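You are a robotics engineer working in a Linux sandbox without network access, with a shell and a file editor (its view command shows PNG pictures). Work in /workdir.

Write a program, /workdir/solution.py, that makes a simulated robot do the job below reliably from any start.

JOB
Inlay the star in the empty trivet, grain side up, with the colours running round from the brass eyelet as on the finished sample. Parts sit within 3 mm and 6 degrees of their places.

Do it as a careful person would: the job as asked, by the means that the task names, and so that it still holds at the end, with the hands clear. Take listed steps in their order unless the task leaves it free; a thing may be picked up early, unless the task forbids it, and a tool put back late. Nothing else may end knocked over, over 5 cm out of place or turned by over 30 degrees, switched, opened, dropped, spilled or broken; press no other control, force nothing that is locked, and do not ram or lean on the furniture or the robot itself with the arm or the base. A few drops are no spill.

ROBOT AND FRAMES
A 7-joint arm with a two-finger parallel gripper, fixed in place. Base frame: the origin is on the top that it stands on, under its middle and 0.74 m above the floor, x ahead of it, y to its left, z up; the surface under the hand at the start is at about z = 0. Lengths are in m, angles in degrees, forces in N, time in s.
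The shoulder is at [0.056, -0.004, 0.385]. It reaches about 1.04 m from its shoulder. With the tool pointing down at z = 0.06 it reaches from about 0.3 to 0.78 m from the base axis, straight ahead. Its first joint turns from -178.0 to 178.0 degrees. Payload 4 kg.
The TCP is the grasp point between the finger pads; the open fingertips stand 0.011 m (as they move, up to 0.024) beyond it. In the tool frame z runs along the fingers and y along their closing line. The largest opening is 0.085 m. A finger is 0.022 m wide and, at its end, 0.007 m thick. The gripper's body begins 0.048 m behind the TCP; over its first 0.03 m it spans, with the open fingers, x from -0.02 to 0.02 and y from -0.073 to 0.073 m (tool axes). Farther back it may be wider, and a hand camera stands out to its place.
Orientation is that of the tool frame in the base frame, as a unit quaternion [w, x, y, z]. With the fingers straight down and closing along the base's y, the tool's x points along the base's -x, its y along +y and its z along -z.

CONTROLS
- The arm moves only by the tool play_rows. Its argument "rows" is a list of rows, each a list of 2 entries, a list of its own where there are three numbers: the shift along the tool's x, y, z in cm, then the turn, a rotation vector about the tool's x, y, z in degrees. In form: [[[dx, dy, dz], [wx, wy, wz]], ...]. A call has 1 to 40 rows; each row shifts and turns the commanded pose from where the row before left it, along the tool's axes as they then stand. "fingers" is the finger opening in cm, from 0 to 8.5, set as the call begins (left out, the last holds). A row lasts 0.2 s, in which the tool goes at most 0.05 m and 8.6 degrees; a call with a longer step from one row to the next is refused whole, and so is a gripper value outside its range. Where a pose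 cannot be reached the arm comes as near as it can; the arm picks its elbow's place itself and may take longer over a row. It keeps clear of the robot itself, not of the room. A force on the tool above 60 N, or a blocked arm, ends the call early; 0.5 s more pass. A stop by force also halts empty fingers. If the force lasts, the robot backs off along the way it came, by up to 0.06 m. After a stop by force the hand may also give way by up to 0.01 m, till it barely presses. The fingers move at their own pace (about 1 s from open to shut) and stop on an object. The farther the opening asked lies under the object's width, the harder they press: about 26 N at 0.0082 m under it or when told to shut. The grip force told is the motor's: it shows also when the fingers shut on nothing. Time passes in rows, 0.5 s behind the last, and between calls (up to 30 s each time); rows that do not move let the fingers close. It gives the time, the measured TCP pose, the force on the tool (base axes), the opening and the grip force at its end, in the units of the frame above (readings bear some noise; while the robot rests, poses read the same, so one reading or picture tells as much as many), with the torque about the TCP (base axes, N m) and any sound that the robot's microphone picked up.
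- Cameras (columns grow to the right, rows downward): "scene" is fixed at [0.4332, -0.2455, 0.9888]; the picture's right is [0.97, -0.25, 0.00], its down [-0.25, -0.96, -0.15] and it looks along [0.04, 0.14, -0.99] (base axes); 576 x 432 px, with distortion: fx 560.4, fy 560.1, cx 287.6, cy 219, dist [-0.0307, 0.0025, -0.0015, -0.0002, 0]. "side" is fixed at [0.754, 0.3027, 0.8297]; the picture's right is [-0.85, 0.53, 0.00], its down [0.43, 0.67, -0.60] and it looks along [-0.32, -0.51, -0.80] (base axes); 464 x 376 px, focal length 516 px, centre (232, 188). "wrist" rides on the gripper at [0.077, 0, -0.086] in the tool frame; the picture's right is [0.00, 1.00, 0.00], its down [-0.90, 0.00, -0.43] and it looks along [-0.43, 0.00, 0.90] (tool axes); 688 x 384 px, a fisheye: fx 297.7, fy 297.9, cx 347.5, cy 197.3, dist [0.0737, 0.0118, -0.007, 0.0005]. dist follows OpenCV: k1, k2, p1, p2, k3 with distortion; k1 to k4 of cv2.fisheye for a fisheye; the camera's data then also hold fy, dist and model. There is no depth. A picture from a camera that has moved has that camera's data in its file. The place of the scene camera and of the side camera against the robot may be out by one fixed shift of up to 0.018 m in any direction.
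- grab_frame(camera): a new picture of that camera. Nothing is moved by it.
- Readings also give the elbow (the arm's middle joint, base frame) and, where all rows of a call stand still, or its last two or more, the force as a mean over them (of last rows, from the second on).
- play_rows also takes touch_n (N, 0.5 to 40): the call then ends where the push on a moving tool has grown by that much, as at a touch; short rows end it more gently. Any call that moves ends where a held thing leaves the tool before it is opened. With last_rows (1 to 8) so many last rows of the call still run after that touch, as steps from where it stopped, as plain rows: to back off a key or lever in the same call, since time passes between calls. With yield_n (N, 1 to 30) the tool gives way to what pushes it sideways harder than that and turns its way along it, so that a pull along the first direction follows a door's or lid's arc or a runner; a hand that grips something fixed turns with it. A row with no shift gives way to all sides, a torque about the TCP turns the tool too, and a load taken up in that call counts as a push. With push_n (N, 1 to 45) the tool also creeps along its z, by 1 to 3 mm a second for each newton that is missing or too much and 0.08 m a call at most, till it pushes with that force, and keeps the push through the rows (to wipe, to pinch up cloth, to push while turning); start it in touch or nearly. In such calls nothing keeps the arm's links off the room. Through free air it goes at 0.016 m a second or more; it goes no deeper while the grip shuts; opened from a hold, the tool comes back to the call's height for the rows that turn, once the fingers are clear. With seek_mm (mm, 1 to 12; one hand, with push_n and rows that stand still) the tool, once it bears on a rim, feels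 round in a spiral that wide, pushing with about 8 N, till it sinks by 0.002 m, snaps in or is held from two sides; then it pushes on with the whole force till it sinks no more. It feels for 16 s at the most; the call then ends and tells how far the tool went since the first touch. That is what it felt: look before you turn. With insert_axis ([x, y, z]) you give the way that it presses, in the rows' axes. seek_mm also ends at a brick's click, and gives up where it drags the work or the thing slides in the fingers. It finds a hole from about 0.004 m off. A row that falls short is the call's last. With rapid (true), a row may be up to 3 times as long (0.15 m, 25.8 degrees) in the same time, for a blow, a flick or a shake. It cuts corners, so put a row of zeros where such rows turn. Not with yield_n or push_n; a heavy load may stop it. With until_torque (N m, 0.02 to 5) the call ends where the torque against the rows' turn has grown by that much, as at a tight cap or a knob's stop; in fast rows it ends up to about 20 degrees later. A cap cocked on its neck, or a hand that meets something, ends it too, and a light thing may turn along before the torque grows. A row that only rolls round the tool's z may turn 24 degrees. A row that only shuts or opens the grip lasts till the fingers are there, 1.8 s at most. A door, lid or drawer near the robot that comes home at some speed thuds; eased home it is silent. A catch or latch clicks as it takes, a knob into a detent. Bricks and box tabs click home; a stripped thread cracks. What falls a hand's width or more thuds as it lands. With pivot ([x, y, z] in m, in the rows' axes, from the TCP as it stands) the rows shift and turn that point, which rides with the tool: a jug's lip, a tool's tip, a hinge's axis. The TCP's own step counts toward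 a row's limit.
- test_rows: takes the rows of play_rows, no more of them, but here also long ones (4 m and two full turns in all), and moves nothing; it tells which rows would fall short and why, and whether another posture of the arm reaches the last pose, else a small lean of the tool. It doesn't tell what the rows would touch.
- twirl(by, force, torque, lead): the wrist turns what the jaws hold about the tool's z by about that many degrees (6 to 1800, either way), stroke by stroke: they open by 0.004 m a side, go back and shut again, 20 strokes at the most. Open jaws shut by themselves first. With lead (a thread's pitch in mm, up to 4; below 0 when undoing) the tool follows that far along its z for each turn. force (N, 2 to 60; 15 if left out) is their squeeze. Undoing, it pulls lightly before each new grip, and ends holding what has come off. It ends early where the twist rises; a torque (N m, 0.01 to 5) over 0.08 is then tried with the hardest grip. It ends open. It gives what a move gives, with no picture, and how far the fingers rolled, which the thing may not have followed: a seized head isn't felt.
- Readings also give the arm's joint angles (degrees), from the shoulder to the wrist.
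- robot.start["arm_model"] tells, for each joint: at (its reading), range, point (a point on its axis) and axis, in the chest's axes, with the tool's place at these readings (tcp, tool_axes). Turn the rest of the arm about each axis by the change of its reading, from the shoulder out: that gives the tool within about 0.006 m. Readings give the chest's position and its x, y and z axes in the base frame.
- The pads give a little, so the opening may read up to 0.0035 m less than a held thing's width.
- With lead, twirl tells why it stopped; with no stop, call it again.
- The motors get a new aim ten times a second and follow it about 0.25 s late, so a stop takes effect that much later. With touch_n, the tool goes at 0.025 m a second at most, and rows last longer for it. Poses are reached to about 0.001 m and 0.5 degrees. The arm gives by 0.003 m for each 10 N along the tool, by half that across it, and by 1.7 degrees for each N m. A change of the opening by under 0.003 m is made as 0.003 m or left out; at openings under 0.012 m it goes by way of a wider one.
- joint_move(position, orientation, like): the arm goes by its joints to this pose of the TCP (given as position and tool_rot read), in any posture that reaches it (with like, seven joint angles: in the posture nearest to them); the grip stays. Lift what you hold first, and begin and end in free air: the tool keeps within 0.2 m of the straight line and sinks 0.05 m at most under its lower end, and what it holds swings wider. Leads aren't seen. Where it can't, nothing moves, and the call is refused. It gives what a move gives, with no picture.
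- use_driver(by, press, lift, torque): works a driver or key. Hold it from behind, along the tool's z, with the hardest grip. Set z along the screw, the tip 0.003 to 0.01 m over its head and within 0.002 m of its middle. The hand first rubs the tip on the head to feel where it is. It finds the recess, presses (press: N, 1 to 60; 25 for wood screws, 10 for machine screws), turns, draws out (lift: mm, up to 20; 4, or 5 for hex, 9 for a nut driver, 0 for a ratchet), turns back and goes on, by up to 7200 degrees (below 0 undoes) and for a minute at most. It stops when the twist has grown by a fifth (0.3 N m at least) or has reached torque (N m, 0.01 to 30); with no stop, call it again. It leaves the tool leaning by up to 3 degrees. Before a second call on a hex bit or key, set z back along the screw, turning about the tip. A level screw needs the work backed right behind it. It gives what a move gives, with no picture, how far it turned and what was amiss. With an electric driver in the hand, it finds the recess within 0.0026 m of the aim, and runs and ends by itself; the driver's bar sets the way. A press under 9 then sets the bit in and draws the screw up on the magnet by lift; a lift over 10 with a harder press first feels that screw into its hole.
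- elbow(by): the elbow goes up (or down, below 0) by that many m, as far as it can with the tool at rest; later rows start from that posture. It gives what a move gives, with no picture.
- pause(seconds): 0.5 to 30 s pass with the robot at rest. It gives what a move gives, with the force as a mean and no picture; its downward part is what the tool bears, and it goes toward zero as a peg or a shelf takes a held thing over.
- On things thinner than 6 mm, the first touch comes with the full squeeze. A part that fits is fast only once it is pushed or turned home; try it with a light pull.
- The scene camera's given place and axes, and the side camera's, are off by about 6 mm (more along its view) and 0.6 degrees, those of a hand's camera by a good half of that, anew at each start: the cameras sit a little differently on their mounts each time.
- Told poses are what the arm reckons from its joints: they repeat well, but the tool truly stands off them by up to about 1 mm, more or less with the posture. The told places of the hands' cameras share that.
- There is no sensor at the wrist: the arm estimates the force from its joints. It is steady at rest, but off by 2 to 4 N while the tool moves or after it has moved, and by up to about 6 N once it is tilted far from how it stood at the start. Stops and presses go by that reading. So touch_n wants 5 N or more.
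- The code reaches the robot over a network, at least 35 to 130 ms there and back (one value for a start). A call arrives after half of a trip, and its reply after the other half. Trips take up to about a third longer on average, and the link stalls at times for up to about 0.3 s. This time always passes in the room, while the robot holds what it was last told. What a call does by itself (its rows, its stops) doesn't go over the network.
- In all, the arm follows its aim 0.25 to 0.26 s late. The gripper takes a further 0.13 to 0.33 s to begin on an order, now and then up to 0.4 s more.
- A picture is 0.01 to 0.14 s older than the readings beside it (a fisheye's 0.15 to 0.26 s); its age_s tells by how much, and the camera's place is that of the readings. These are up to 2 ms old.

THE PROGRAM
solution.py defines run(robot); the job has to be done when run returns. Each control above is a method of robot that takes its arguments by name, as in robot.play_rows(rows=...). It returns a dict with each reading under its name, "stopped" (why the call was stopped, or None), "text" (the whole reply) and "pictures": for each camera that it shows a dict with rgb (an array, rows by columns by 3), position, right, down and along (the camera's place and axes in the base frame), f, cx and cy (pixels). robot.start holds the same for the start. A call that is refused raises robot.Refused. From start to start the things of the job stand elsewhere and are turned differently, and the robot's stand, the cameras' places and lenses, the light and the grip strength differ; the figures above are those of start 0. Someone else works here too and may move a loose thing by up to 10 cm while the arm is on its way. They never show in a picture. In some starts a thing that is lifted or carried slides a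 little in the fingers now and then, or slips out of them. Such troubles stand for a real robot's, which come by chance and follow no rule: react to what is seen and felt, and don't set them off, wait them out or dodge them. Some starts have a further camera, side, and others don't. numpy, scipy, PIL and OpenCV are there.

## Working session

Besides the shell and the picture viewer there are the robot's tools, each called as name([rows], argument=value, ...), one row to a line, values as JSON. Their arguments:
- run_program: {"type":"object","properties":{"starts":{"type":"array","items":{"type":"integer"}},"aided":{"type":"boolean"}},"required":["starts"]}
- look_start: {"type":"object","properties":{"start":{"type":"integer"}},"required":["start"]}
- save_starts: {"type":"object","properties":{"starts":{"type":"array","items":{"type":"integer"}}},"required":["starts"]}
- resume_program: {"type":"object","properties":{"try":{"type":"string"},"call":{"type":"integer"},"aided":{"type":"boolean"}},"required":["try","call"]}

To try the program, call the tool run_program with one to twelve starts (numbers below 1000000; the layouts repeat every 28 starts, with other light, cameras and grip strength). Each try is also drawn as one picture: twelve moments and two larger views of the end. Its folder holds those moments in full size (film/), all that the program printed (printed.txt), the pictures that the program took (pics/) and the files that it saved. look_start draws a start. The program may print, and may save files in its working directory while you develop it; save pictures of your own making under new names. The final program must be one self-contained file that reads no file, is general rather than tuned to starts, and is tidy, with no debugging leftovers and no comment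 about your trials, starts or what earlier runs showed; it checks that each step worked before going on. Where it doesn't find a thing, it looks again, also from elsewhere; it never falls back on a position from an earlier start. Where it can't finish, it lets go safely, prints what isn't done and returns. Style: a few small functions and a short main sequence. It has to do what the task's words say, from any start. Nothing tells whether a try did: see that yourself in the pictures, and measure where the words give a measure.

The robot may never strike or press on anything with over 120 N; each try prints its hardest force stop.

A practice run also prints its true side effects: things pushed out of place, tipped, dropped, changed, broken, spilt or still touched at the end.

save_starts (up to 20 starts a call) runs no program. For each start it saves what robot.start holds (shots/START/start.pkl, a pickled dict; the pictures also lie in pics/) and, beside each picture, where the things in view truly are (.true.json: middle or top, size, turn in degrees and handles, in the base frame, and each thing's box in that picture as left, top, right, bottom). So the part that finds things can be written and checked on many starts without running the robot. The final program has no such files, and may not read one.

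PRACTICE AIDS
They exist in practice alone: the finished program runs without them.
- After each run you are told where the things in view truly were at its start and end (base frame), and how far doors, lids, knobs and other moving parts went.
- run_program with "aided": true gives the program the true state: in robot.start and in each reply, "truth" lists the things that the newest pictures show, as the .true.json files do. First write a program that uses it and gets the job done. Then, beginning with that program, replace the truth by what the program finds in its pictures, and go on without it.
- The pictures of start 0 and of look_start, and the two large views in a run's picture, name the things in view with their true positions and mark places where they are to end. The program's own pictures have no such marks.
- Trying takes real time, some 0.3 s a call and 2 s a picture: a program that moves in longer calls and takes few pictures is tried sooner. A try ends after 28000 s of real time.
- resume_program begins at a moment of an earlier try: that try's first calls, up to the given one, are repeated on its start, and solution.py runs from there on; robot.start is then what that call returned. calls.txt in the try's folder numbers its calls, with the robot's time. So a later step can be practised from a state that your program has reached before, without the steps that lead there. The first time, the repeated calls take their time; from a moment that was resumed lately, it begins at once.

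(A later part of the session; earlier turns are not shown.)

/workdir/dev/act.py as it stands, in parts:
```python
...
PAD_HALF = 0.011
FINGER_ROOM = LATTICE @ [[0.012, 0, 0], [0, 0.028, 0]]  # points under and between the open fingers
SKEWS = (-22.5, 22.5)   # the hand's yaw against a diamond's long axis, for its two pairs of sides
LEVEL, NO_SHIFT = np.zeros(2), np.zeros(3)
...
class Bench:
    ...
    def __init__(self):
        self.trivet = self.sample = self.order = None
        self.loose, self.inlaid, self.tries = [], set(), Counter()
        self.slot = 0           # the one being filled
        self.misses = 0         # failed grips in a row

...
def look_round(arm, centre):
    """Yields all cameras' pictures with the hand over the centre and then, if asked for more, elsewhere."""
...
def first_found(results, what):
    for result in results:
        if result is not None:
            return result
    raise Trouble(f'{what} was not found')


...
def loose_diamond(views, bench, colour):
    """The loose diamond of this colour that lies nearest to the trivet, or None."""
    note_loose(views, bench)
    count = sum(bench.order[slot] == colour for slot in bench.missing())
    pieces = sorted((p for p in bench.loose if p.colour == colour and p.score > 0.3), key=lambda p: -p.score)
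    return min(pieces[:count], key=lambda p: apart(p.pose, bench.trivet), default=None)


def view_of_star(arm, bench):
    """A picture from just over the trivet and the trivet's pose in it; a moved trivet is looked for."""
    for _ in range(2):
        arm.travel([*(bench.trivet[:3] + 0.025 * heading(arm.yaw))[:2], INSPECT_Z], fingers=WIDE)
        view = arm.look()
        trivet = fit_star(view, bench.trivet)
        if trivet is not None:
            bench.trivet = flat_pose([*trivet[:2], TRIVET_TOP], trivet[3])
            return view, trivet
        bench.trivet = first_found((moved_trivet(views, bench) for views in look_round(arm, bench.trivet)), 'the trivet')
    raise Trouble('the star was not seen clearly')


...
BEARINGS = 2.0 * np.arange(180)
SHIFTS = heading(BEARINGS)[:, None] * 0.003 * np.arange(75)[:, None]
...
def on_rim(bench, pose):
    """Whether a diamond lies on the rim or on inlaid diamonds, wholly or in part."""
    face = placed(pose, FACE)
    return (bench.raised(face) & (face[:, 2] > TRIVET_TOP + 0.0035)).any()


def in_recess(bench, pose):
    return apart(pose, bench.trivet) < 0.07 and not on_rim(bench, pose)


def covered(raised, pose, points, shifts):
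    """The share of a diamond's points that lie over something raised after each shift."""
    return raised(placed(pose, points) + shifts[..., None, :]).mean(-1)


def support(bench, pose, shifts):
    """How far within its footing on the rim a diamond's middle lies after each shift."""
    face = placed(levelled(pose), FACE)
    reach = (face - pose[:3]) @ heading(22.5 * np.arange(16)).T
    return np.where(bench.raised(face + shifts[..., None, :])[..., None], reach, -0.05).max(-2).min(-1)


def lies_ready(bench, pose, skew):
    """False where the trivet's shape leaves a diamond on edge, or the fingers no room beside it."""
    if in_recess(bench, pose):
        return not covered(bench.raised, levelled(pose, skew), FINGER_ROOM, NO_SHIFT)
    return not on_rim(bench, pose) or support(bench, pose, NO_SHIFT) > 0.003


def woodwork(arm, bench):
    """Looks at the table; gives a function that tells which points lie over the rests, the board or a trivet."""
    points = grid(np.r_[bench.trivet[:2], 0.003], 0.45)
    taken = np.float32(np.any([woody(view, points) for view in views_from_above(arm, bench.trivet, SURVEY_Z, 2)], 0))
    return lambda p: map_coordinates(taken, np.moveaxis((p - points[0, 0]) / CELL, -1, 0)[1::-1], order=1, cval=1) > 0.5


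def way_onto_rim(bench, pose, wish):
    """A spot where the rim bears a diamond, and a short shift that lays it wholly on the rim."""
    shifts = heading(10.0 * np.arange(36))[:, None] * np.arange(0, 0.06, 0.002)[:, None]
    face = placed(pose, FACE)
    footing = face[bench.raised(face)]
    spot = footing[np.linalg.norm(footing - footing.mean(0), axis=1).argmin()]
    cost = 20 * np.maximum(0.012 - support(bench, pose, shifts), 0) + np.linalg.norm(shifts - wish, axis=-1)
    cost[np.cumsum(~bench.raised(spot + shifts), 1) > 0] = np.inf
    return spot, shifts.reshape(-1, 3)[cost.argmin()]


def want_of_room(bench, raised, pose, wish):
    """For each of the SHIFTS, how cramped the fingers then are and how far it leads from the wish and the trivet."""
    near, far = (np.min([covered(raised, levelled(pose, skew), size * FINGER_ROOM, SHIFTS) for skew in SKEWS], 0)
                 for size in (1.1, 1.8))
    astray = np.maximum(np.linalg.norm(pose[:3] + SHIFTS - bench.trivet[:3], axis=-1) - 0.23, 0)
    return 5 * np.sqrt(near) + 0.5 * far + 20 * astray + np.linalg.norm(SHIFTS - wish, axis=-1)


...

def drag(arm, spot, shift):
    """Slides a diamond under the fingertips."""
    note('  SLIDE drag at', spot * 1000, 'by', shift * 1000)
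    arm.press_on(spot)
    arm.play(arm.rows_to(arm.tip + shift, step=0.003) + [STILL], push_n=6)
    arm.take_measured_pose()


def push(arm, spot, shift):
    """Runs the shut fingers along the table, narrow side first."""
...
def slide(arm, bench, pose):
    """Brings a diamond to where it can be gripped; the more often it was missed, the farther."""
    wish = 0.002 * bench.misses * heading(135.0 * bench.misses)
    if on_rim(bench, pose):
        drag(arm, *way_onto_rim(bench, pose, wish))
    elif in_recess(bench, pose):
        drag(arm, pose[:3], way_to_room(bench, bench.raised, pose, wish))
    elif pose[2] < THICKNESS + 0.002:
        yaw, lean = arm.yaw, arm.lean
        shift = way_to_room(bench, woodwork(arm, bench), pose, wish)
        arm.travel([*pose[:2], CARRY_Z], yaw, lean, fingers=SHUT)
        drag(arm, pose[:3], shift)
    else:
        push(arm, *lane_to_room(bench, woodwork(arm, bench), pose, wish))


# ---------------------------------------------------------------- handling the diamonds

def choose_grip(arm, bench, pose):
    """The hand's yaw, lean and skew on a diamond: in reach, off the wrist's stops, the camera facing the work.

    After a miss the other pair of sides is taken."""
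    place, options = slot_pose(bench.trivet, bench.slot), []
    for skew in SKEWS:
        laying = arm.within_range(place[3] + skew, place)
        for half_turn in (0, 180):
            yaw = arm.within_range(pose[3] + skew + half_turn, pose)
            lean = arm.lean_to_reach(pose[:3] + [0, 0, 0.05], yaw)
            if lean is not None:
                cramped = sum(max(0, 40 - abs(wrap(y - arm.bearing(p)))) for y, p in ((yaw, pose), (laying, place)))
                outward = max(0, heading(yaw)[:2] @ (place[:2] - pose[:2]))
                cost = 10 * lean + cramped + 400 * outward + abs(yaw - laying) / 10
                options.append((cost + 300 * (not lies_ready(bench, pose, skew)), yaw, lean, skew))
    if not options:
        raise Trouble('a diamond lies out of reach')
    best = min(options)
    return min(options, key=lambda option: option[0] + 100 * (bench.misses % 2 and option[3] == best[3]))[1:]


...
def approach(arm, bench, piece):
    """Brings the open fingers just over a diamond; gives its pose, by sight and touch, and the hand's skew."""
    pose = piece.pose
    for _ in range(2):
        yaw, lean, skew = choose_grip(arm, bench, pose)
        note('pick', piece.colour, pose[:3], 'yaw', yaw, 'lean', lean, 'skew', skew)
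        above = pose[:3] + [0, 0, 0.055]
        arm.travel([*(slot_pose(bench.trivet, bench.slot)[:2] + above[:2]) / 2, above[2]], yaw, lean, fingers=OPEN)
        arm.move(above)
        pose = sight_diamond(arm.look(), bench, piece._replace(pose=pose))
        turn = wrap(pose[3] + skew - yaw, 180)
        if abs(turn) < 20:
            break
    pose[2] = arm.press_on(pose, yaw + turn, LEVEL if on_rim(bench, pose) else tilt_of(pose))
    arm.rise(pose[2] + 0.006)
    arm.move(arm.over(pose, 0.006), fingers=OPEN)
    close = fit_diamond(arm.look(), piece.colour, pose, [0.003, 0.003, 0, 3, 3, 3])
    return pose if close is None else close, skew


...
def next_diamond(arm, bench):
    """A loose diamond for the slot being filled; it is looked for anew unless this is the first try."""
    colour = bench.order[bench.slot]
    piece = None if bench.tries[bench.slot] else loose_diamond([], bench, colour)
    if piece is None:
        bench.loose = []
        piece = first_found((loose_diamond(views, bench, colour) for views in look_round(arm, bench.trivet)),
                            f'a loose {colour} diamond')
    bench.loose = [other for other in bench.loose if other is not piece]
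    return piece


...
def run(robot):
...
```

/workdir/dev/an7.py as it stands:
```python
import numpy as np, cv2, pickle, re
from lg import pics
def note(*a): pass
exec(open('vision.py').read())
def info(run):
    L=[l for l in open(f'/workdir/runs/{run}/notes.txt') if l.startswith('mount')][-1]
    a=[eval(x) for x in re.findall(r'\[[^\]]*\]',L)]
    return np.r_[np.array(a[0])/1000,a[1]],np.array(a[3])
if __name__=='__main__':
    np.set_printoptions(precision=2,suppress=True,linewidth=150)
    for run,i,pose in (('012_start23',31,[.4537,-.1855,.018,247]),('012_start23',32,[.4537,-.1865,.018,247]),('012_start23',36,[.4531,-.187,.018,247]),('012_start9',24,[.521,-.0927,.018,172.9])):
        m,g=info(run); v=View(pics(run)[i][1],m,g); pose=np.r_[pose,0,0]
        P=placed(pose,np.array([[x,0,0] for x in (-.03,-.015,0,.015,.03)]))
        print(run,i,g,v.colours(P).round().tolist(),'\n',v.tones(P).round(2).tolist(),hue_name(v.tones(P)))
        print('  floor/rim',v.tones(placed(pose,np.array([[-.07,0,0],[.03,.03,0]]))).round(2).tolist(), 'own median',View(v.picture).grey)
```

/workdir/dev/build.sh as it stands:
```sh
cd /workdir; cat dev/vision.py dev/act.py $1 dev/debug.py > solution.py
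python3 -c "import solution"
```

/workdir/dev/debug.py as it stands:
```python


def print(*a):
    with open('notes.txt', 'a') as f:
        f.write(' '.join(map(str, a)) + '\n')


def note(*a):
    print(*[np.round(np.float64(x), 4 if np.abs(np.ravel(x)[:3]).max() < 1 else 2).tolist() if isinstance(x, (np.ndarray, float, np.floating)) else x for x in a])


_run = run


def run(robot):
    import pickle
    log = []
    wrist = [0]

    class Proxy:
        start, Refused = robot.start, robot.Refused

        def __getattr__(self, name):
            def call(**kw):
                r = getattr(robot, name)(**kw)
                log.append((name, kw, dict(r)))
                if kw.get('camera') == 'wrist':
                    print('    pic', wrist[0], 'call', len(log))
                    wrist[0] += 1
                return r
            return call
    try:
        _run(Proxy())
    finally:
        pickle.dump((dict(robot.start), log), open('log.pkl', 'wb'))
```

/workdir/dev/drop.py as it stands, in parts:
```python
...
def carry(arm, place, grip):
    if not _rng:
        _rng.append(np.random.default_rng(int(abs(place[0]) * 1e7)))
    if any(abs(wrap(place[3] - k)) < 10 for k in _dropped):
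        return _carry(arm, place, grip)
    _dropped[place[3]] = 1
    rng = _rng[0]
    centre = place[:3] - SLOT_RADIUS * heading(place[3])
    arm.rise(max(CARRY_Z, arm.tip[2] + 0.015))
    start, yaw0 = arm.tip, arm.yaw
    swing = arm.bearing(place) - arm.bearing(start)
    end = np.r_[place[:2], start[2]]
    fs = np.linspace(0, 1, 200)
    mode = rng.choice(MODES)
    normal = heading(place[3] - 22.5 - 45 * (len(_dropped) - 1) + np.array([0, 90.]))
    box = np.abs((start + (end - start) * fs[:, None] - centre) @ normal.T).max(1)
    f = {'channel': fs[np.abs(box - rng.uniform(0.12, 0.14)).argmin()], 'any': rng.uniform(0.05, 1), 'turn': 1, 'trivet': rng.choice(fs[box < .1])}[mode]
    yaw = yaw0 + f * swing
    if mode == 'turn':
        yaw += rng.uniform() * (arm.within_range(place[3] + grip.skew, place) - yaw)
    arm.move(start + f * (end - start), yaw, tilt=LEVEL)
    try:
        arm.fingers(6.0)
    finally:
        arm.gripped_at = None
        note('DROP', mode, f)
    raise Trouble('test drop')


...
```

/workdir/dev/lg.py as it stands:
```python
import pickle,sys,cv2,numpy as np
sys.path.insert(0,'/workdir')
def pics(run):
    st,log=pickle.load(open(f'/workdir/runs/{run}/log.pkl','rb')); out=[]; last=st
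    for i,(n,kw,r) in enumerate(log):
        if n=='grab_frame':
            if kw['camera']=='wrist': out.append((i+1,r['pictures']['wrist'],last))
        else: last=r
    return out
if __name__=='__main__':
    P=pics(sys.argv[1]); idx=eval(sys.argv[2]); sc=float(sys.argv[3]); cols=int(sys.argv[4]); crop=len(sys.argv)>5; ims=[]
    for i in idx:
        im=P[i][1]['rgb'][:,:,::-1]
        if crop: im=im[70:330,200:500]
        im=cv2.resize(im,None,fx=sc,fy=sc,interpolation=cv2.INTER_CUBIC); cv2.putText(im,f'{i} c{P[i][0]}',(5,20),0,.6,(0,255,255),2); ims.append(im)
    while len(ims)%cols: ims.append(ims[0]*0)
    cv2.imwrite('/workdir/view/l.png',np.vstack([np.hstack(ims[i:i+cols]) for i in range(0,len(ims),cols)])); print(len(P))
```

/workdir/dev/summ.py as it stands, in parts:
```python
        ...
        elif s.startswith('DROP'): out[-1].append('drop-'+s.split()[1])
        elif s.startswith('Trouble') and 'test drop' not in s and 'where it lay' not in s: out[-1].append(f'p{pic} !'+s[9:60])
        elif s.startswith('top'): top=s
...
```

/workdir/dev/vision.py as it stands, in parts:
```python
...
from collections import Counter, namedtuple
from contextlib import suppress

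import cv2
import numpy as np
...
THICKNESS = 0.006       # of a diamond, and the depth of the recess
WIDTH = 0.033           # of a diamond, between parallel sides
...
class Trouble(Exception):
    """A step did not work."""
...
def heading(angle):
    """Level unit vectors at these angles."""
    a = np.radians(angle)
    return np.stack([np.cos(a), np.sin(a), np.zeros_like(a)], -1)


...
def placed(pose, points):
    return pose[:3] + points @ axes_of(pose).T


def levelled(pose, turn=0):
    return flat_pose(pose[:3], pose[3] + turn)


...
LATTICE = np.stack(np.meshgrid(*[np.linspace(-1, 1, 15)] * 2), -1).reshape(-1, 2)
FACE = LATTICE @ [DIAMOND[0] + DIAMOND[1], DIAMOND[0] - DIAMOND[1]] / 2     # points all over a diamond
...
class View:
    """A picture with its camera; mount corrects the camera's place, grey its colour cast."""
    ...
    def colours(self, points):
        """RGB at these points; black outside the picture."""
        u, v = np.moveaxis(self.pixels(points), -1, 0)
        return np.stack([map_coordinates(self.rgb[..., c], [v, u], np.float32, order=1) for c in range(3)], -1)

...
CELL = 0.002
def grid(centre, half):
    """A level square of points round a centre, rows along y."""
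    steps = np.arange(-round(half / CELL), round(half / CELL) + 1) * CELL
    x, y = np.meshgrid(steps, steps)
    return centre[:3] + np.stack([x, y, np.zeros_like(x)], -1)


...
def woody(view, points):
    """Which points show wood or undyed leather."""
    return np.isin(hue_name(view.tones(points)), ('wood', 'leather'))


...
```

run_program(starts=[10,11,12,13,14,16,19,20])

```text
start 10: the program ran to its end; ended at 755 s after 379 calls; force stops 0; side effects: none; picture: runs/016_start10/film.png
truly, at the start (base frame, m): leather diamond middle [0.523, -0.352, 0.016], turned 24.0 degrees; leather diamond middle [0.523, -0.027, 0.016], turned 109.0 degrees; leather diamond middle [0.654, -0.215, 0.016], turned 24.0 degrees; leather diamond middle [0.638, -0.058, 0.016], turned 109.0 degrees; leather diamond middle [0.572, 0.017, 0.016], turned 109.0 degrees; leather diamond middle [0.588, -0.283, 0.016], turned 24.0 degrees; leather diamond middle [0.589, -0.102, 0.016], turned 109.0 degrees; leather diamond middle [0.457, -0.421, 0.016], turned 24.0 degrees; leather trivet middle [0.435, -0.18, 0.013], turned 45.0 degrees; short inlay rest middle [0.58, -0.043, 0.007], turned 41.0 degrees; long inlay rest middle [0.555, -0.318, 0.007], turned 46.0 degrees
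truly, at the end (base frame, m): leather diamond middle [0.453, -0.223, 0.015], turned 113.0 degrees; leather diamond middle [0.418, -0.223, 0.015], turned -112.0 degrees; leather diamond middle [0.478, -0.164, 0.015], turned 23.0 degrees; leather diamond middle [0.394, -0.164, 0.015], turned 158.0 degrees; leather diamond middle [0.418, -0.139, 0.015], turned 113.0 degrees; leather diamond middle [0.453, -0.14, 0.015], turned 68.0 degrees; leather diamond middle [0.394, -0.199, 0.015], turned -158.0 degrees; leather diamond middle [0.478, -0.198, 0.015], turned 158.0 degrees; leather trivet middle [0.436, -0.181, 0.013], turned 45.0 degrees; short inlay rest middle [0.581, -0.043, 0.007], turned 41.0 degrees; long inlay rest middle [0.557, -0.319, 0.007], turned 46.0 degrees; finished sample middle [0.312, 0.114, 0.005], turned 14.0 degrees; cap nut middle [0.124, -0.305, 0.01], turned -45.0 degrees; leather washer middle [0.078, -0.26, 0.004], turned -135.0 degrees

start 11: the program ran to its end; ended at 485 s after 263 calls; force stops 0; side effects: none; picture: runs/016_start11/film.png
truly, at the start (base frame, m): leather diamond middle [0.621, -0.238, 0.016], turned 19.0 degrees; leather diamond middle [0.602, 0.05, 0.016], turned 103.0 degrees; leather diamond middle [0.762, -0.111, 0.016], turned 19.0 degrees; leather diamond middle [0.714, 0.007, 0.016], turned 103.0 degrees; leather diamond middle [0.656, 0.088, 0.016], turned 103.0 degrees; leather diamond middle [0.691, -0.175, 0.016], turned 19.0 degrees; leather diamond middle [0.66, -0.031, 0.016], turned 103.0 degrees; leather diamond middle [0.55, -0.302, 0.016], turned 19.0 degrees; leaflet middle [0.183, -0.48, 0.133], turned -135.0 degrees; cap nut middle [0.195, -0.234, 0.01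], turned -45.0 degrees; leather washer middle [0.149, -0.279, 0.004], turned -135.0 degrees; leather washer middle [0.104, -0.325, 0.004], turned -135.0 degrees; leather washer middle [0.149, -0.189, 0.004], turned -135.0 degrees; leather washer middle [0.104, -0.234, 0.004], turned -135.0 degrees; leather washer middle [0.059, -0.279, 0.004], turned -135.0 degrees; leather washer middle [0.059, -0.37, 0.004], turned -135.0 degrees
truly, at the end (base frame, m): leather diamond middle [0.524, -0.152, 0.015], turned 112.0 degrees; leather diamond middle [0.489, -0.151, 0.015], turned -112.0 degrees; leather diamond middle [0.549, -0.092, 0.015], turned 23.0 degrees; leather diamond middle [0.548, -0.127, 0.015], turned -22.0 degrees; leather diamond middle [0.49, -0.068, 0.015], turned 113.0 degrees; leather diamond middle [0.524, -0.068, 0.015], turned 67.0 degrees; leather diamond middle [0.466, -0.126, 0.015], turned 23.0 degrees; leather diamond middle [0.464, -0.092, 0.015], turned -22.0 degrees; leather trivet middle [0.507, -0.11, 0.013], turned 45.0 degrees; short inlay rest middle [0.659, 0.028, 0.007], turned 35.0 degrees; long inlay rest middle [0.657, -0.207, 0.007], turned 42.0 degrees; finished sample middle [0.414, 0.159, 0.005], turned 31.0 degrees; cap nut middle [0.195, -0.234, 0.01], turned -45.0 degrees

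start 12: the program ran to its end; ended at 502 s after 281 calls; force stops 0; side effects: none; picture: runs/016_start12/film.png
truly, at the start (base frame, m): leather diamond middle [0.505, -0.359, 0.016], turned 16.0 degrees; leather diamond middle [0.537, -0.011, 0.016], turned 110.0 degrees; leather diamond middle [0.653, -0.241, 0.016], turned 16.0 degrees; leather diamond middle [0.653, -0.04, 0.016], turned 110.0 degrees; leather diamond middle [0.586, 0.034, 0.016], turned 110.0 degrees; leather diamond middle [0.579, -0.3, 0.016], turned 16.0 degrees; leather diamond middle [0.604, -0.084, 0.016], turned 110.0 degrees; leather diamond middle [0.43, -0.419, 0.016], turned 16.0 degrees; short inlay rest middle [0.595, -0.025, 0.007], turned 42.0 degrees; leather trivet middle [0.435, -0.18, 0.013], turned 45.0 degrees; long inlay rest middle [0.542, -0.33, 0.007], turned 39.0 degrees; finished sample middle [0.287, 0.092, 0.005], turned 55.0 degrees
truly, at the end (base frame, m): leather diamond middle [0.453, -0.221, 0.015], turned -67.0 degrees; leather diamond middle [0.453, -0.137, 0.015], turned 67.0 degrees; leather diamond middle [0.478, -0.162, 0.015], turned 22.0 degrees; leather diamond middle [0.478, -0.197, 0.015], turned -23.0 degrees; leather diamond middle [0.418, -0.137, 0.015], turned 112.0 degrees; leather diamond middle [0.418, -0.221, 0.015], turned -112.0 degrees; leather diamond middle [0.394, -0.197, 0.015], turned 23.0 degrees; leather diamond middle [0.394, -0.162, 0.015], turned -22.0 degrees; leather trivet middle [0.436, -0.179, 0.013], turned 45.0 degrees; long inlay rest middle [0.543, -0.33, 0.007], turned 39.0 degrees; short inlay rest middle [0.596, -0.025, 0.007], turned 42.0 degrees; finished sample middle [0.287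, 0.092, 0.005], turned 55.0 degrees; cap nut middle [0.124, -0.305, 0.01], turned -45.0 degrees

start 13: the program ran to its end; ended at 1063 s after 474 calls; force stops 0; side effects: none; picture: runs/016_start13/film.png
truly, at the start (base frame, m): leather diamond middle [0.53, -0.272, 0.016], turned 23.0 degrees; leather diamond middle [0.502, 0.013, 0.016], turned 116.0 degrees; leather diamond middle [0.663, -0.136, 0.016], turned 23.0 degrees; leather diamond middle [0.62, -0.003, 0.016], turned 116.0 degrees; leather diamond middle [0.545, 0.063, 0.016], turned 116.0 degrees; leather diamond middle [0.597, -0.204, 0.016], turned 23.0 degrees; leather diamond middle [0.577, -0.053, 0.016], turned 116.0 degrees; leather diamond middle [0.464, -0.34, 0.016], turned 23.0 degrees; short inlay rest middle [0.561, 0.005, 0.007], turned 49.0 degrees; leather trivet middle [0.4, -0.145, 0.013], turned 45.0 degrees; finished sample middle [0.281, 0.104, 0.005], turned 20.0 degrees; long inlay rest middle [0.563, -0.238, 0.007], turned 46.0 degrees
truly, at the end (base frame, m): leather diamond middle [0.417, -0.187, 0.015], turned -66.0 degrees; leather diamond middle [0.383, -0.187, 0.015], turned -113.0 degrees; leather diamond middle [0.442, -0.128, 0.015], turned 22.0 degrees; leather diamond middle [0.442, -0.163, 0.015], turned -22.0 degrees; leather diamond middle [0.383, -0.103, 0.015], turned 112.0 degrees; leather diamond middle [0.418, -0.105, 0.015], turned 68.0 degrees; leather diamond middle [0.358, -0.162, 0.015], turned -158.0 degrees; leather diamond middle [0.358, -0.128, 0.015], turned -23.0 degrees; leather trivet middle [0.4, -0.145, 0.013], turned 45.0 degrees; long inlay rest middle [0.566, -0.24, 0.007], turned 45.0 degrees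; short inlay rest middle [0.568, 0.01, 0.007], turned 48.0 degrees; finished sample middle [0.281, 0.104, 0.005], turned 20.0 degrees; cap nut middle [0.088, -0.269, 0.01], turned -45.0 degrees; leather washer middle [0.043, -0.224, 0.004], turned -135.0 degrees

start 14: the program ran to its end; ended at 473 s after 266 calls; force stops 0; side effects: none; picture: runs/016_start14/film.png
truly, at the start (base frame, m): leather diamond middle [0.497, -0.372, 0.016], turned 20.0 degrees; leather diamond middle [0.508, -0.055, 0.016], turned 115.0 degrees; leather diamond middle [0.637, -0.243, 0.016], turned 20.0 degrees; leather diamond middle [0.626, -0.074, 0.016], turned 115.0 degrees; leather diamond middle [0.553, -0.007, 0.016], turned 115.0 degrees; leather diamond middle [0.567, -0.307, 0.016], turned 20.0 degrees; leather diamond middle [0.581, -0.123, 0.016], turned 115.0 degrees; leather diamond middle [0.428, -0.436, 0.016], turned 20.0 degrees; finished sample middle [0.286, 0.063, 0.005], turned 59.0 degrees; short inlay rest middle [0.567, -0.065, 0.007], turned 47.0 degrees
truly, at the end (base frame, m): leather diamond middle [0.417, -0.259, 0.015], turned -68.0 degrees; leather diamond middle [0.417, -0.175, 0.015], turned 67.0 degrees; leather diamond middle [0.442, -0.199, 0.015], turned 22.0 degrees; leather diamond middle [0.442, -0.234, 0.015], turned -23.0 degrees; leather diamond middle [0.383, -0.174, 0.015], turned 112.0 degrees; leather diamond middle [0.382, -0.257, 0.015], turned -113.0 degrees; leather diamond middle [0.358, -0.234, 0.015], turned -158.0 degrees; leather diamond middle [0.358, -0.199, 0.015], turned -23.0 degrees; leather trivet middle [0.4, -0.216, 0.013], turned 45.0 degrees; long inlay rest middle [0.533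, -0.34, 0.007], turned 43.0 degrees; short inlay rest middle [0.568, -0.065, 0.007], turned 47.0 degrees; finished sample middle [0.286, 0.063, 0.005], turned 59.0 degrees; cap nut middle [0.088, -0.34, 0.01], turned -45.0 degrees

start 16: the program ran to its end; ended at 482 s after 263 calls; force stops 0; side effects: none; picture: runs/016_start16/film.png
truly, at the start (base frame, m): leather diamond middle [0.552, -0.344, 0.016], turned 25.0 degrees; leather diamond middle [0.575, 0.015, 0.016], turned 114.0 degrees; leather diamond middle [0.682, -0.205, 0.016], turned 25.0 degrees; leather diamond middle [0.693, -0.005, 0.016], turned 114.0 degrees; leather diamond middle [0.62, 0.063, 0.016], turned 114.0 degrees; leather diamond middle [0.617, -0.275, 0.016], turned 25.0 degrees; leather diamond middle [0.648, -0.054, 0.016], turned 114.0 degrees; leather diamond middle [0.488, -0.414, 0.016], turned 25.0 degrees; short inlay rest middle [0.634, 0.005, 0.007], turned 47.0 degrees; leather trivet middle [0.47, -0.145, 0.013], turned 45.0 degrees; finished sample middle [0.307, 0.042, 0.005], turned 39.0 degrees
truly, at the end (base frame, m): leather diamond middle [0.488, -0.187, 0.015], turned 112.0 degrees; leather diamond middle [0.454, -0.187, 0.015], turned -113.0 degrees; leather diamond middle [0.513, -0.128, 0.015], turned 22.0 degrees; leather diamond middle [0.513, -0.162, 0.015], turned -23.0 degrees; leather diamond middle [0.454, -0.102, 0.015], turned 112.0 degrees; leather diamond middle [0.489, -0.103, 0.015], turned -113.0 degrees; leather diamond middle [0.43, -0.162, 0.015], turned -158.0 degrees; leather diamond middle [0.429, -0.127, 0.015], turned -23.0 degrees; leather trivet middle [0.471, -0.145, 0.013], turned 45.0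 degrees; short inlay rest middle [0.635, 0.005, 0.007], turned 47.0 degrees; long inlay rest middle [0.587, -0.311, 0.007], turned 47.0 degrees; finished sample middle [0.307, 0.042, 0.005], turned 39.0 degrees; cap nut middle [0.159, -0.269, 0.01], turned -45.0 degrees

start 19: the program ran to its end; ended at 486 s after 268 calls; force stops 0; side effects: none; picture: runs/016_start19/film.png
truly, at the start (base frame, m): leather diamond middle [0.582, -0.321, 0.016], turned 23.0 degrees; leather diamond middle [0.563, 0.021, 0.016], turned 109.0 degrees; leather diamond middle [0.716, -0.186, 0.016], turned 23.0 degrees; leather diamond middle [0.678, -0.011, 0.016], turned 109.0 degrees; leather diamond middle [0.613, 0.065, 0.016], turned 109.0 degrees; leather diamond middle [0.649, -0.254, 0.016], turned 23.0 degrees; leather diamond middle [0.629, -0.054, 0.016], turned 109.0 degrees; leather diamond middle [0.515, -0.388, 0.016], turned 23.0 degrees; short inlay rest middle [0.621, 0.005, 0.007], turned 41.0 degrees; leather trivet middle [0.47, -0.145, 0.013], turned 45.0 degrees; finished sample middle [0.328, 0.12, 0.005], turned 81.0 degrees; long inlay rest middle [0.616, -0.287, 0.007], turned 45.0 degrees
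truly, at the end (base frame, m): leather diamond middle [0.488, -0.188, 0.015], turned 112.0 degrees; leather diamond middle [0.453, -0.187, 0.015], turned -113.0 degrees; leather diamond middle [0.513, -0.128, 0.015], turned 22.0 degrees; leather diamond middle [0.429, -0.128, 0.015], turned 157.0 degrees; leather diamond middle [0.454, -0.103, 0.015], turned 112.0 degrees; leather diamond middle [0.488, -0.104, 0.015], turned 66.0 degrees; leather diamond middle [0.429, -0.162, 0.015], turned -158.0 degrees; leather diamond middle [0.513, -0.163, 0.015], turned 157.0 degrees; leather trivet middle [0.471, -0.145, 0.013], turned 45.0 degrees; short inlay rest middle [0.622, 0.005, 0.007], turned 41.0 degrees; long inlay rest middle [0.616, -0.288, 0.007], turned 45.0 degrees; finished sample middle [0.328, 0.12, 0.005], turned 81.0 degrees; cap nut middle [0.159, -0.269, 0.01], turned -45.0 degrees

start 20: the program ran to its end; ended at 1283 s after 567 calls; force stops 0; side effects: none; picture: runs/016_start20/film.png
truly, at the start (base frame, m): leather diamond middle [0.486, -0.317, 0.016], turned 22.0 degrees; leather diamond middle [0.513, 0.016, 0.016], turned 115.0 degrees; leather diamond middle [0.622, -0.185, 0.016], turned 22.0 degrees; leather diamond middle [0.631, -0.004, 0.016], turned 115.0 degrees; leather diamond middle [0.558, 0.064, 0.016], turned 115.0 degrees; leather diamond middle [0.554, -0.251, 0.016], turned 22.0 degrees; leather diamond middle [0.586, -0.052, 0.016], turned 115.0 degrees; leather diamond middle [0.418, -0.383, 0.016], turned 22.0 degrees; short inlay rest middle [0.572, 0.006, 0.007], turned 47.0 degrees; leather trivet middle [0.4, -0.145, 0.013], turned 45.0 degrees; long inlay rest middle [0.52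, -0.284, 0.007], turned 44.0 degrees
truly, at the end (base frame, m): leather diamond middle [0.418, -0.187, 0.015], turned -67.0 degrees; leather diamond middle [0.418, -0.103, 0.015], turned 68.0 degrees; leather diamond middle [0.441, -0.128, 0.015], turned 22.0 degrees; leather diamond middle [0.443, -0.162, 0.015], turned -22.0 degrees; leather diamond middle [0.383, -0.102, 0.015], turned 113.0 degrees; leather diamond middle [0.383, -0.186, 0.015], turned -112.0 degrees; leather diamond middle [0.359, -0.161, 0.015], turned -157.0 degrees; leather diamond middle [0.358, -0.127, 0.015], turned -22.0 degrees; leather trivet middle [0.4, -0.145, 0.013], turned 45.0 degrees; long inlay rest middle [0.521, -0.284, 0.007], turned 44.0 degrees; short inlay rest middle [0.577, 0.005, 0.007], turned 48.0 degrees; finished sample middle [0.251, 0.087, 0.005], turned 36.0 degrees; cap nut middle [0.088, -0.269, 0.01], turned -45.0 degrees
```

```bash
cd /workdir/dev; sed -i "s/s\[9:60\])/s[9:60].replace('stopped in row ','r').replace('the held thing left the tool','SLIP').split(';')[0])/" summ.py; python3 summ.py 16 | cut -c1-230 | head -50
```

```text
== 016_start10 ['The star is inlaid.', 'time 755.3'] lean [] down [0.2, 0.8, 0.5, 1.0, 0.7, 0.5, 1.9, 0.5] looks 19
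  3.0 | p29 !r18: SLIP | p30 PROUD 6 | p31 PROUD 5 | p32 PROUD 5
  3.1 | p37 DRAG [474,-236,26][-5,-6,0] | p38 PROUD 4 | p39 PROUD 4
  3.2 | p44 DRAG [475,-236,27][0,-22,0]
== 016_start11 ['The star is inlaid.', 'time 485.1'] lean [] down [-0.2, -0.1, 0.3, 1.0, 0.4, 0.5, 0.5, 0.6] looks 18
== 016_start12 ['The star is inlaid.', 'time 502.1'] lean [] down [0.1, 0.3, 0.3, 0.5, 0.4, 0.1, 0.4, 0.6] looks 24
== 016_start13 ['The star is inlaid.', 'time 1062.5'] lean [] down [-0.2, 0.5, 1.1, 0.3, 0.7, -0.5, -0.0, 0.9] looks 17
  4.0 | p34 !r6: SLIP
  4.1 | p39 miss z9 t[-10,-3] up4
  4.2 | p44 miss z9 t[-9,-4] up4 | p46 PUSH [503,-24,9][78,-75,0]
  7.0 | p67 !r5: SLIP
  7.1 | p72 miss z9 t[-10,-3] up4
  7.2 | p77 miss z9 t[-9,-3] up3 | p79 PUSH [511,-50,9][-50,75,0]
  7.3 | p84 miss z6 t[-1,-1] up3
  7.4 | p89 miss z6 t[-1,-1] up2 | p91 DRAG [431,38,6][-1,24,0]
== 016_start14 ['The star is inlaid.', 'time 473.4'] lean [] down [0.2, 0.7, 0.5, 1.2, 0.8, 0.4, 0.4, 0.6] looks 19
== 016_start16 ['The star is inlaid.', 'time 482.3'] lean [] down [-0.1, 0.5, 0.2, 0.7, 0.3, 0.5, 0.4, 0.7] looks 18
== 016_start19 ['The star is inlaid.', 'time 486.2'] lean [] down [0.3, 0.5, 0.7, 0.7, 0.2, 0.6, 1.7, 1.0] looks 18
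== 016_start20 ['The star is inlaid.', 'time 1282.5'] lean [] down [-0.3, 0.1, 0.3, 0.6, 0.4, 0.2, 0.2, 0.3] looks 17
  1.0 | p19 !r4: SLIP
  1.1 | p24 miss z6 t[4,2] up5
  1.2 | p29 miss z6 t[3,-2] up6 | p31 DRAG [525,-73,6][71,-45,0]
  1.3 | p36 miss z6 t[4,1] up2
  1.4 | p41 miss z6 t[2,-1] up4 | p43 DRAG [596,-115,6][3,-1,0]
  1.5 | p48 miss z6 t[3,1] up2
  1.6 | p53 miss z6 t[2,-1] up4 | p55 DRAG [600,-116,6][-3,-1,0]
  1.7 | p60 miss z6 t[4,1] up3
  1.8 | p65 miss z6 t[3,-1] up3 | p67 DRAG [597,-116,6][0,0,0]
  1.9 | p72 miss z6 t[4,1] up2
  1.10 | p77 miss z6 t[2,-1] up2 | p79 DRAG [597,-116,6][-2,-2,0]
```

```bash
cd /workdir/dev; python3 - <<'EOF'
import cv2,numpy as np
from lg import pics
from an7 import info
def note(*a): pass
exec(open('vision.py').read())
def rect(run,k,c,half=.13,z=.003,s=3):
    m,g=info(run); v=View(pics(run)[k][1],m,g); P=grid(np.r_[c,z],half)
    P=cv2.resize(P,None,fx=s,fy=s,interpolation=cv2.INTER_LINEAR)
    im=np.uint8(v.colours(P))[::-1,:,::-1].copy(); cv2.putText(im,f'{run[4:]} {k}',(5,20),0,.6,(0,255,255),2); return im,v,P
ims=[]
for k in (30,42,43):
    im,v,P=rect('016_start20',k,[.56,-.11]); ims.append(im)
mp=np.uint8(woody(rect('016_start20',42,[.56,-.11])[1],P)|woody(v,P))[::-1]*255
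row=[cv2.cvtColor(mp,8),rect('016_start13',78,[.48,-.02])[0],rect('016_start13',90,[.48,-.02])[0]]
cv2.imwrite('../view/l.png',np.vstack([np.hstack(ims),np.hstack(row)]))
EOF
grep -A60 "SLOT 1 try 3" ../runs/016_start20/notes.txt | grep "pick\|top\|fit" | head -12 | cut -c1-130;  grep -A12 "SLOT 1 try 11" ../runs/016_start20/notes.txt | grep "pick\|top\|fit" | cut -c1-130
```

```text
pick green [0.5867, -0.109, 0.018] yaw 91.5 lean 0 skew -22.5
   fit green [594.99, -114.07, 6.87, 113.99, 1.73, 1.85] [9.0, 9.0, 9.0, 9.0]
   fit green [595.8, -113.42, 5.7, 114.28, 3.94, 0.79] [9.0, 7.0, 9.0, 9.0]
  top 0.0057 tilt [3.94, 0.79] held up 2.4 gap 0.0399 0.5 j [23.5, -33.6, -51.3]
pick green [0.5848, -0.1163, 0.018] yaw 316.5 lean 0 skew 22.5
   fit green [595.96, -114.65, 5.18, 114.37, 0.23, -0.91] [9.0, 9.0, 9.0, 9.0]
   fit green [596.46, -114.77, 5.7, 114.5, 1.54, -1.08] [9.0, 9.0, 9.0, 9.0]
  top 0.0057 tilt [1.54, -1.08] held up 4.5 gap 0.0399 0.6 j [-8.7, 12.7, 139.7]
pick green [0.5908, -0.1109, 0.018] yaw 91.5 lean 0 skew -22.5
   fit green [599.12, -115.14, 7.83, 113.82, 4.59, 0.83] [9.0, 9.0, 9.0, 9.0]
   fit green [599.52, -114.0, 5.97, 114.18, 2.71, 1.11] [9.0, 7.0, 9.0, 9.0]
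  top 0.006 tilt [2.71, 1.11] held up 2.12 gap 0.0399 0.0 j [15.1, -22.1, -60.0]
pick green [0.5869, -0.111, 0.018] yaw 91.5 lean 0 skew -22.5
   fit green [595.0, -117.02, 6.44, 114.05, 1.43, 1.56] [9.0, 9.0, 9.0, 9.0]
   fit green [595.87, -116.4, 5.77, 114.06, 4.23, 1.82] [9.0, 8.0, 9.0, 9.0]
  top 0.0058 tilt [4.23, 1.82] held up 0.1158 gap 0.032 24.0 j [0.5, -0.2, -76.4]
   fit green [360.29, -163.64, 35.37, 181.53, 0.0, 0.76] [5.0, 9.0, 9.0, 9.0]
```

View /workdir/view/l.png

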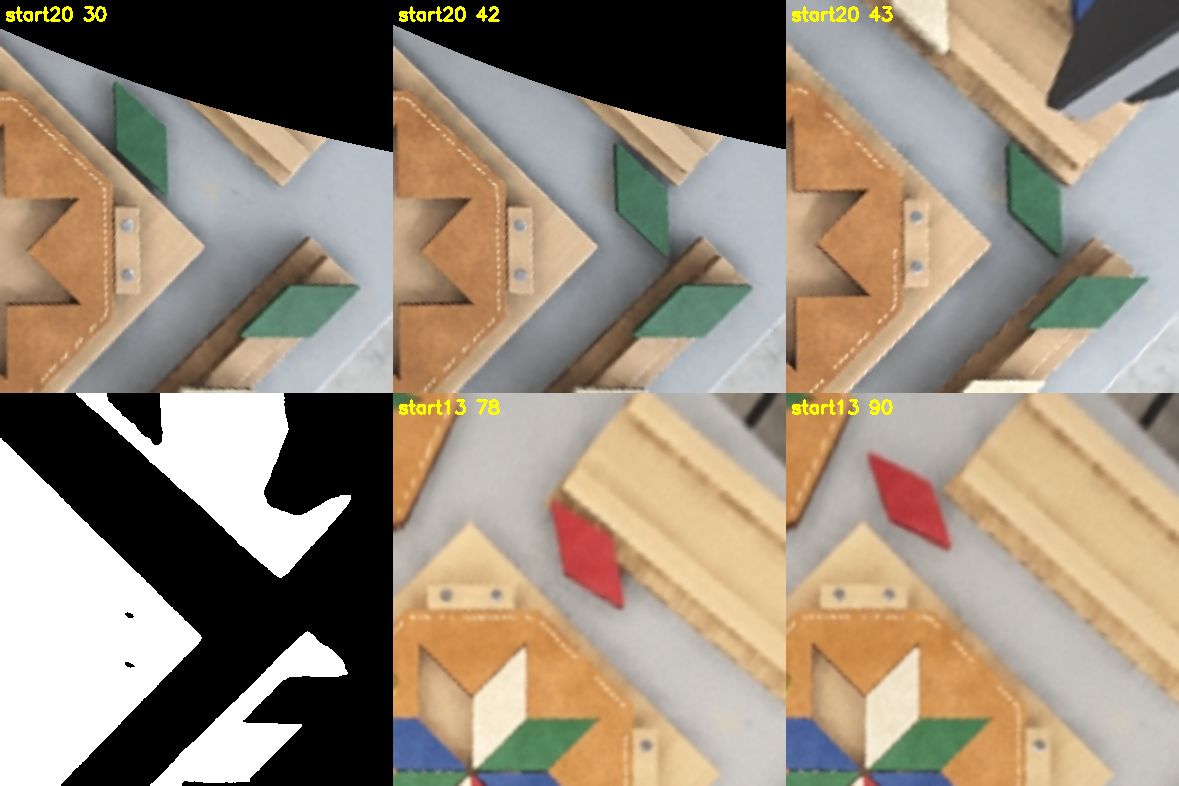

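```bash
cd /workdir/dev; python3 - <<'EOF'
a=open('act.py').read()
def cut(a,start,end,new):
    i=a.index(start); j=a.index(end,i); return a[:i]+new+a[j:]
def sub(a,x,y):
    assert x in a,x
    return a.replace(x,y)
a=sub(a,"FINGER_ROOM = LATTICE @ [[0.012, 0, 0], [0, 0.028, 0]]  # points under and between the open fingers\n","FINGERS_HALF = np.array([PAD_HALF, 0.027, 0])  # half the size of the open fingers' footprint\n")
a=cut(a,"def covered(raised","def support(",'''def obstacles(bench, pose):
    """A function that tells which points are taken by something higher than the ground under this diamond."""
    if in_recess(bench, pose):
        return bench.raised
    across = heading(pose[3] + 90 + np.array(SKEWS)).T
    return lambda points: bench.woodwork(points) & (np.abs((points - pose[:3]) @ across).max(-1) > WIDTH / 2 + 0.002)


def cramped(taken, pose, skew, shifts, margin):
    """Whether the open fingers, with a margin, meet an obstacle after each shift of a diamond."""
    footprint = placed(levelled(pose, skew), LATTICE @ np.diag(FINGERS_HALF + margin)[:2])
    return taken(footprint + shifts[..., None, :]).any(-1)


''')
a=cut(a,"def lies_ready(","def way_onto_rim(",'''def lies_ready(bench, pose, skew):
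    """False where a diamond teeters on the rim, or lies so low that the fingers have no room beside it."""
    if on_rim(bench, pose):
        return support(bench, pose, NO_SHIFT) > 0.003
    low = in_recess(bench, pose) or pose[2] < 0.0115
    return not (low and cramped(obstacles(bench, pose), pose, skew, NO_SHIFT, 0.001))


''')
a=cut(a,"def want_of_room(","def drag(",'''def want_of_room(bench, pose, wish):
    """For each of the SHIFTS, how cramped the fingers then are and how far it leads from the wish and the trivet."""
    taken = obstacles(bench, pose)
    crowding = np.min([sum(weight * cramped(taken, pose, skew, SHIFTS, margin)
                           for margin, weight in ((0.002, 1), (0.005, 0.15), (0.008, 0.08), (0.012, 0.04)))
                       for skew in SKEWS], 0)
    astray = np.maximum(np.linalg.norm(pose[:3] + SHIFTS - bench.trivet[:3], axis=-1) - 0.23, 0)
    return crowding + 20 * astray + np.linalg.norm(SHIFTS - wish, axis=-1)


def way_to_room(bench, pose, wish):
    """A shift along the ground, clear of obstacles, after which the fingers have room."""
    overlap = obstacles(bench, pose)(placed(pose, 0.97 * FACE) + SHIFTS[..., None, :]).mean(-1)
    cost = want_of_room(bench, pose, wish) + 5 * overlap + 0.09 * overlap.cumsum(1)
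    cost[np.cumsum(overlap > overlap[0, 0] + 0.08, 1) > 0] = np.inf
    note('  way', overlap[0, 0], cost.min())
    return SHIFTS.reshape(-1, 3)[cost.argmin()]


def lane_to_room(bench, pose, wish):
    """A spot behind a diamond and a push from there, clear of obstacles, after which the fingers have room."""
    ahead, aside = heading(BEARINGS)[:, None], heading(BEARINGS + 90)[:, None]
    offsets = np.linspace(-0.024, 0.024, 17)[:, None, None]
    lanes = pose[:3] + offsets[..., None] * aside + ahead * 0.003 * np.arange(-25, SHIFTS.shape[1] - 10)[:, None]
    blocked = np.any([bench.woodwork(lanes + width * aside) for width in (-0.009, 0, 0.009)], 0).cumsum(-1)[..., 15:]
    cost = want_of_room(bench, pose, wish) + 3 * np.abs(offsets) + 10 * blocked
    offset, bearing, length = np.unravel_index(cost.argmin(), cost.shape)
    note('  lane', cost.min(), offsets.ravel()[offset] * 1000, BEARINGS[bearing], length * 3)
    if blocked[offset, bearing, length]:
        raise Trouble('there is no way to push the diamond clear')
    return lanes[offset, bearing, 5], lanes[offset, bearing, length + 12] - lanes[offset, bearing, 5]


''')
a=cut(a,"    elif in_recess(bench, pose):\n        drag(","# ---------------------------------------------------------------- handling",'''    elif in_recess(bench, pose) or pose[2] < THICKNESS + 0.0015:
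        drag(arm, pose[:3], way_to_room(bench, pose, wish))
    else:
        push(arm, *lane_to_room(bench, pose, wish))


''')
a=sub(a,"        self.trivet = self.sample = self.order = None\n","        self.trivet = self.sample = self.order = self.woodwork = None\n")
a=sub(a,'''def view_of_star(arm, bench):''','''def map_woodwork(views, centre):
    """A function that tells which points of the table lie under the rests, the board or a trivet."""
    points = grid(np.r_[centre[:2], 0.003], 0.45)
    taken = np.float32(np.any([woody(view, points) for view in views], 0))
    return lambda p: map_coordinates(taken, np.moveaxis((p - points[0, 0]) / CELL, -1, 0)[1::-1], order=1, cval=1) > 0.5


def view_of_star(arm, bench):''')
a=sub(a,'''        bench.loose = []
        piece = first_found((loose_diamond(views, bench, colour) for views in look_round(arm, bench.trivet)),
                            f'a loose {colour} diamond')
''','''        surveys = look_round(arm, bench.trivet)
        first = next(surveys)
        bench.loose, bench.woodwork = [], map_woodwork(first[:2], bench.trivet)
        piece = first_found((loose_diamond(views, bench, colour) for views in chain([first], surveys)),
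                            f'a loose {colour} diamond')
''')
a=sub(a,"        if abs(turn) < 20:\n","        if abs(turn) < 20 and (lies_ready(bench, pose, skew) or not lies_ready(bench, pose, -skew)):\n")
a=sub(a,"cramped = sum(max(0, 40","at_stops = sum(max(0, 40"); a=sub(a,"10 * lean + cramped +","10 * lean + at_stops +")
open('act.py','w').write(a)
v=open('vision.py').read()
v=sub(v,"from contextlib import suppress\n","from contextlib import suppress\nfrom itertools import chain\n")
open('vision.py','w').write(v)
EOF
awk '/SLOT 3 try 0/{f=1} /SLOT 4/{f=0} f' ../runs/016_start10/notes.txt | grep "pic\|LAID red\|PROUD\|SLIDE\|FLUSH" | cut -c1-100 | paste -sd' ' | sed 's/  */ /g; s/call [0-9]*//g' | cut -c1-1500; python3 lg.py 016_start10 "[30,31,33,38,39,40]" 1.2 3 c
```

```text
pick red [0.5203, -0.3493, 0.018] yaw 1.5 lean 0 skew -22.5 pic 28  pic 29  pic 30  LAID red [-2.66, 0.38, 6.16] PROUD 6.22 pic 31  LAID red [0.1, 2.9, 6.16] PROUD 4.71 pic 32  LAID red [0.93, 3.47, 4.39] PROUD 4.7 pic 33  LAID red [1.92, 6.95, 3.41] pic 34  pic 35  pick red [0.461, -0.2223, 0.018] yaw 277.5 lean 0 skew -22.5 pic 36  pic 37  SLIDE drag at [474.39, -236.05, 25.87] by [-5.14, -6.13, 0.0] pic 38  LAID red [4.33, 2.37, 3.87] PROUD 3.75 pic 39  LAID red [3.91, 5.0, -1.43] PROUD 4.48 pic 40  pic 41  pic 42  pick red [0.4654, -0.227, 0.018] yaw 271.5 lean 0 skew -22.5 pic 43  pic 44  SLIDE drag at [474.51, -236.27, 26.69] by [-0.0, -22.0, 0.0] pic 45  pic 46  pic 47  pick red [0.4655, -0.2449, 0.018] yaw 271.5 lean 0 skew -22.5 pic 48  pic 49  pic 50  pic 51  FLUSH 0.6086 pic 52  LAID red [0.627, -0.0142, 0.1127]
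74
```

View /workdir/view/l.png

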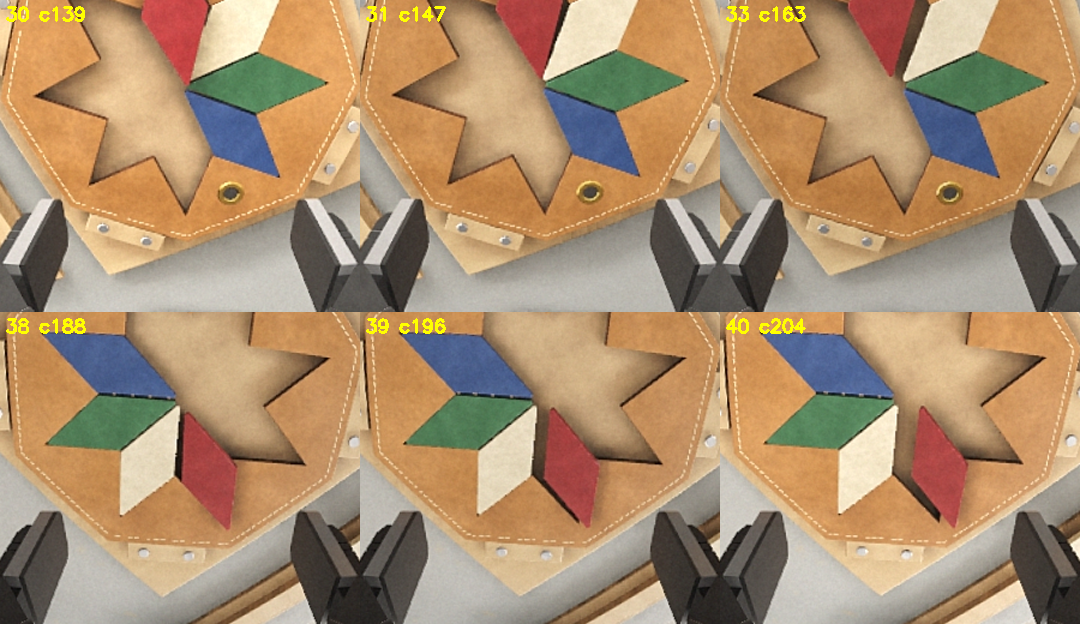

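```bash
cd /workdir/dev; sed -i 's/rng.uniform(0.12, 0.14)/rng.uniform(0.115, 0.165)/' drop.py; sh build.sh dev/drop.py
```

```text
(no output)
```

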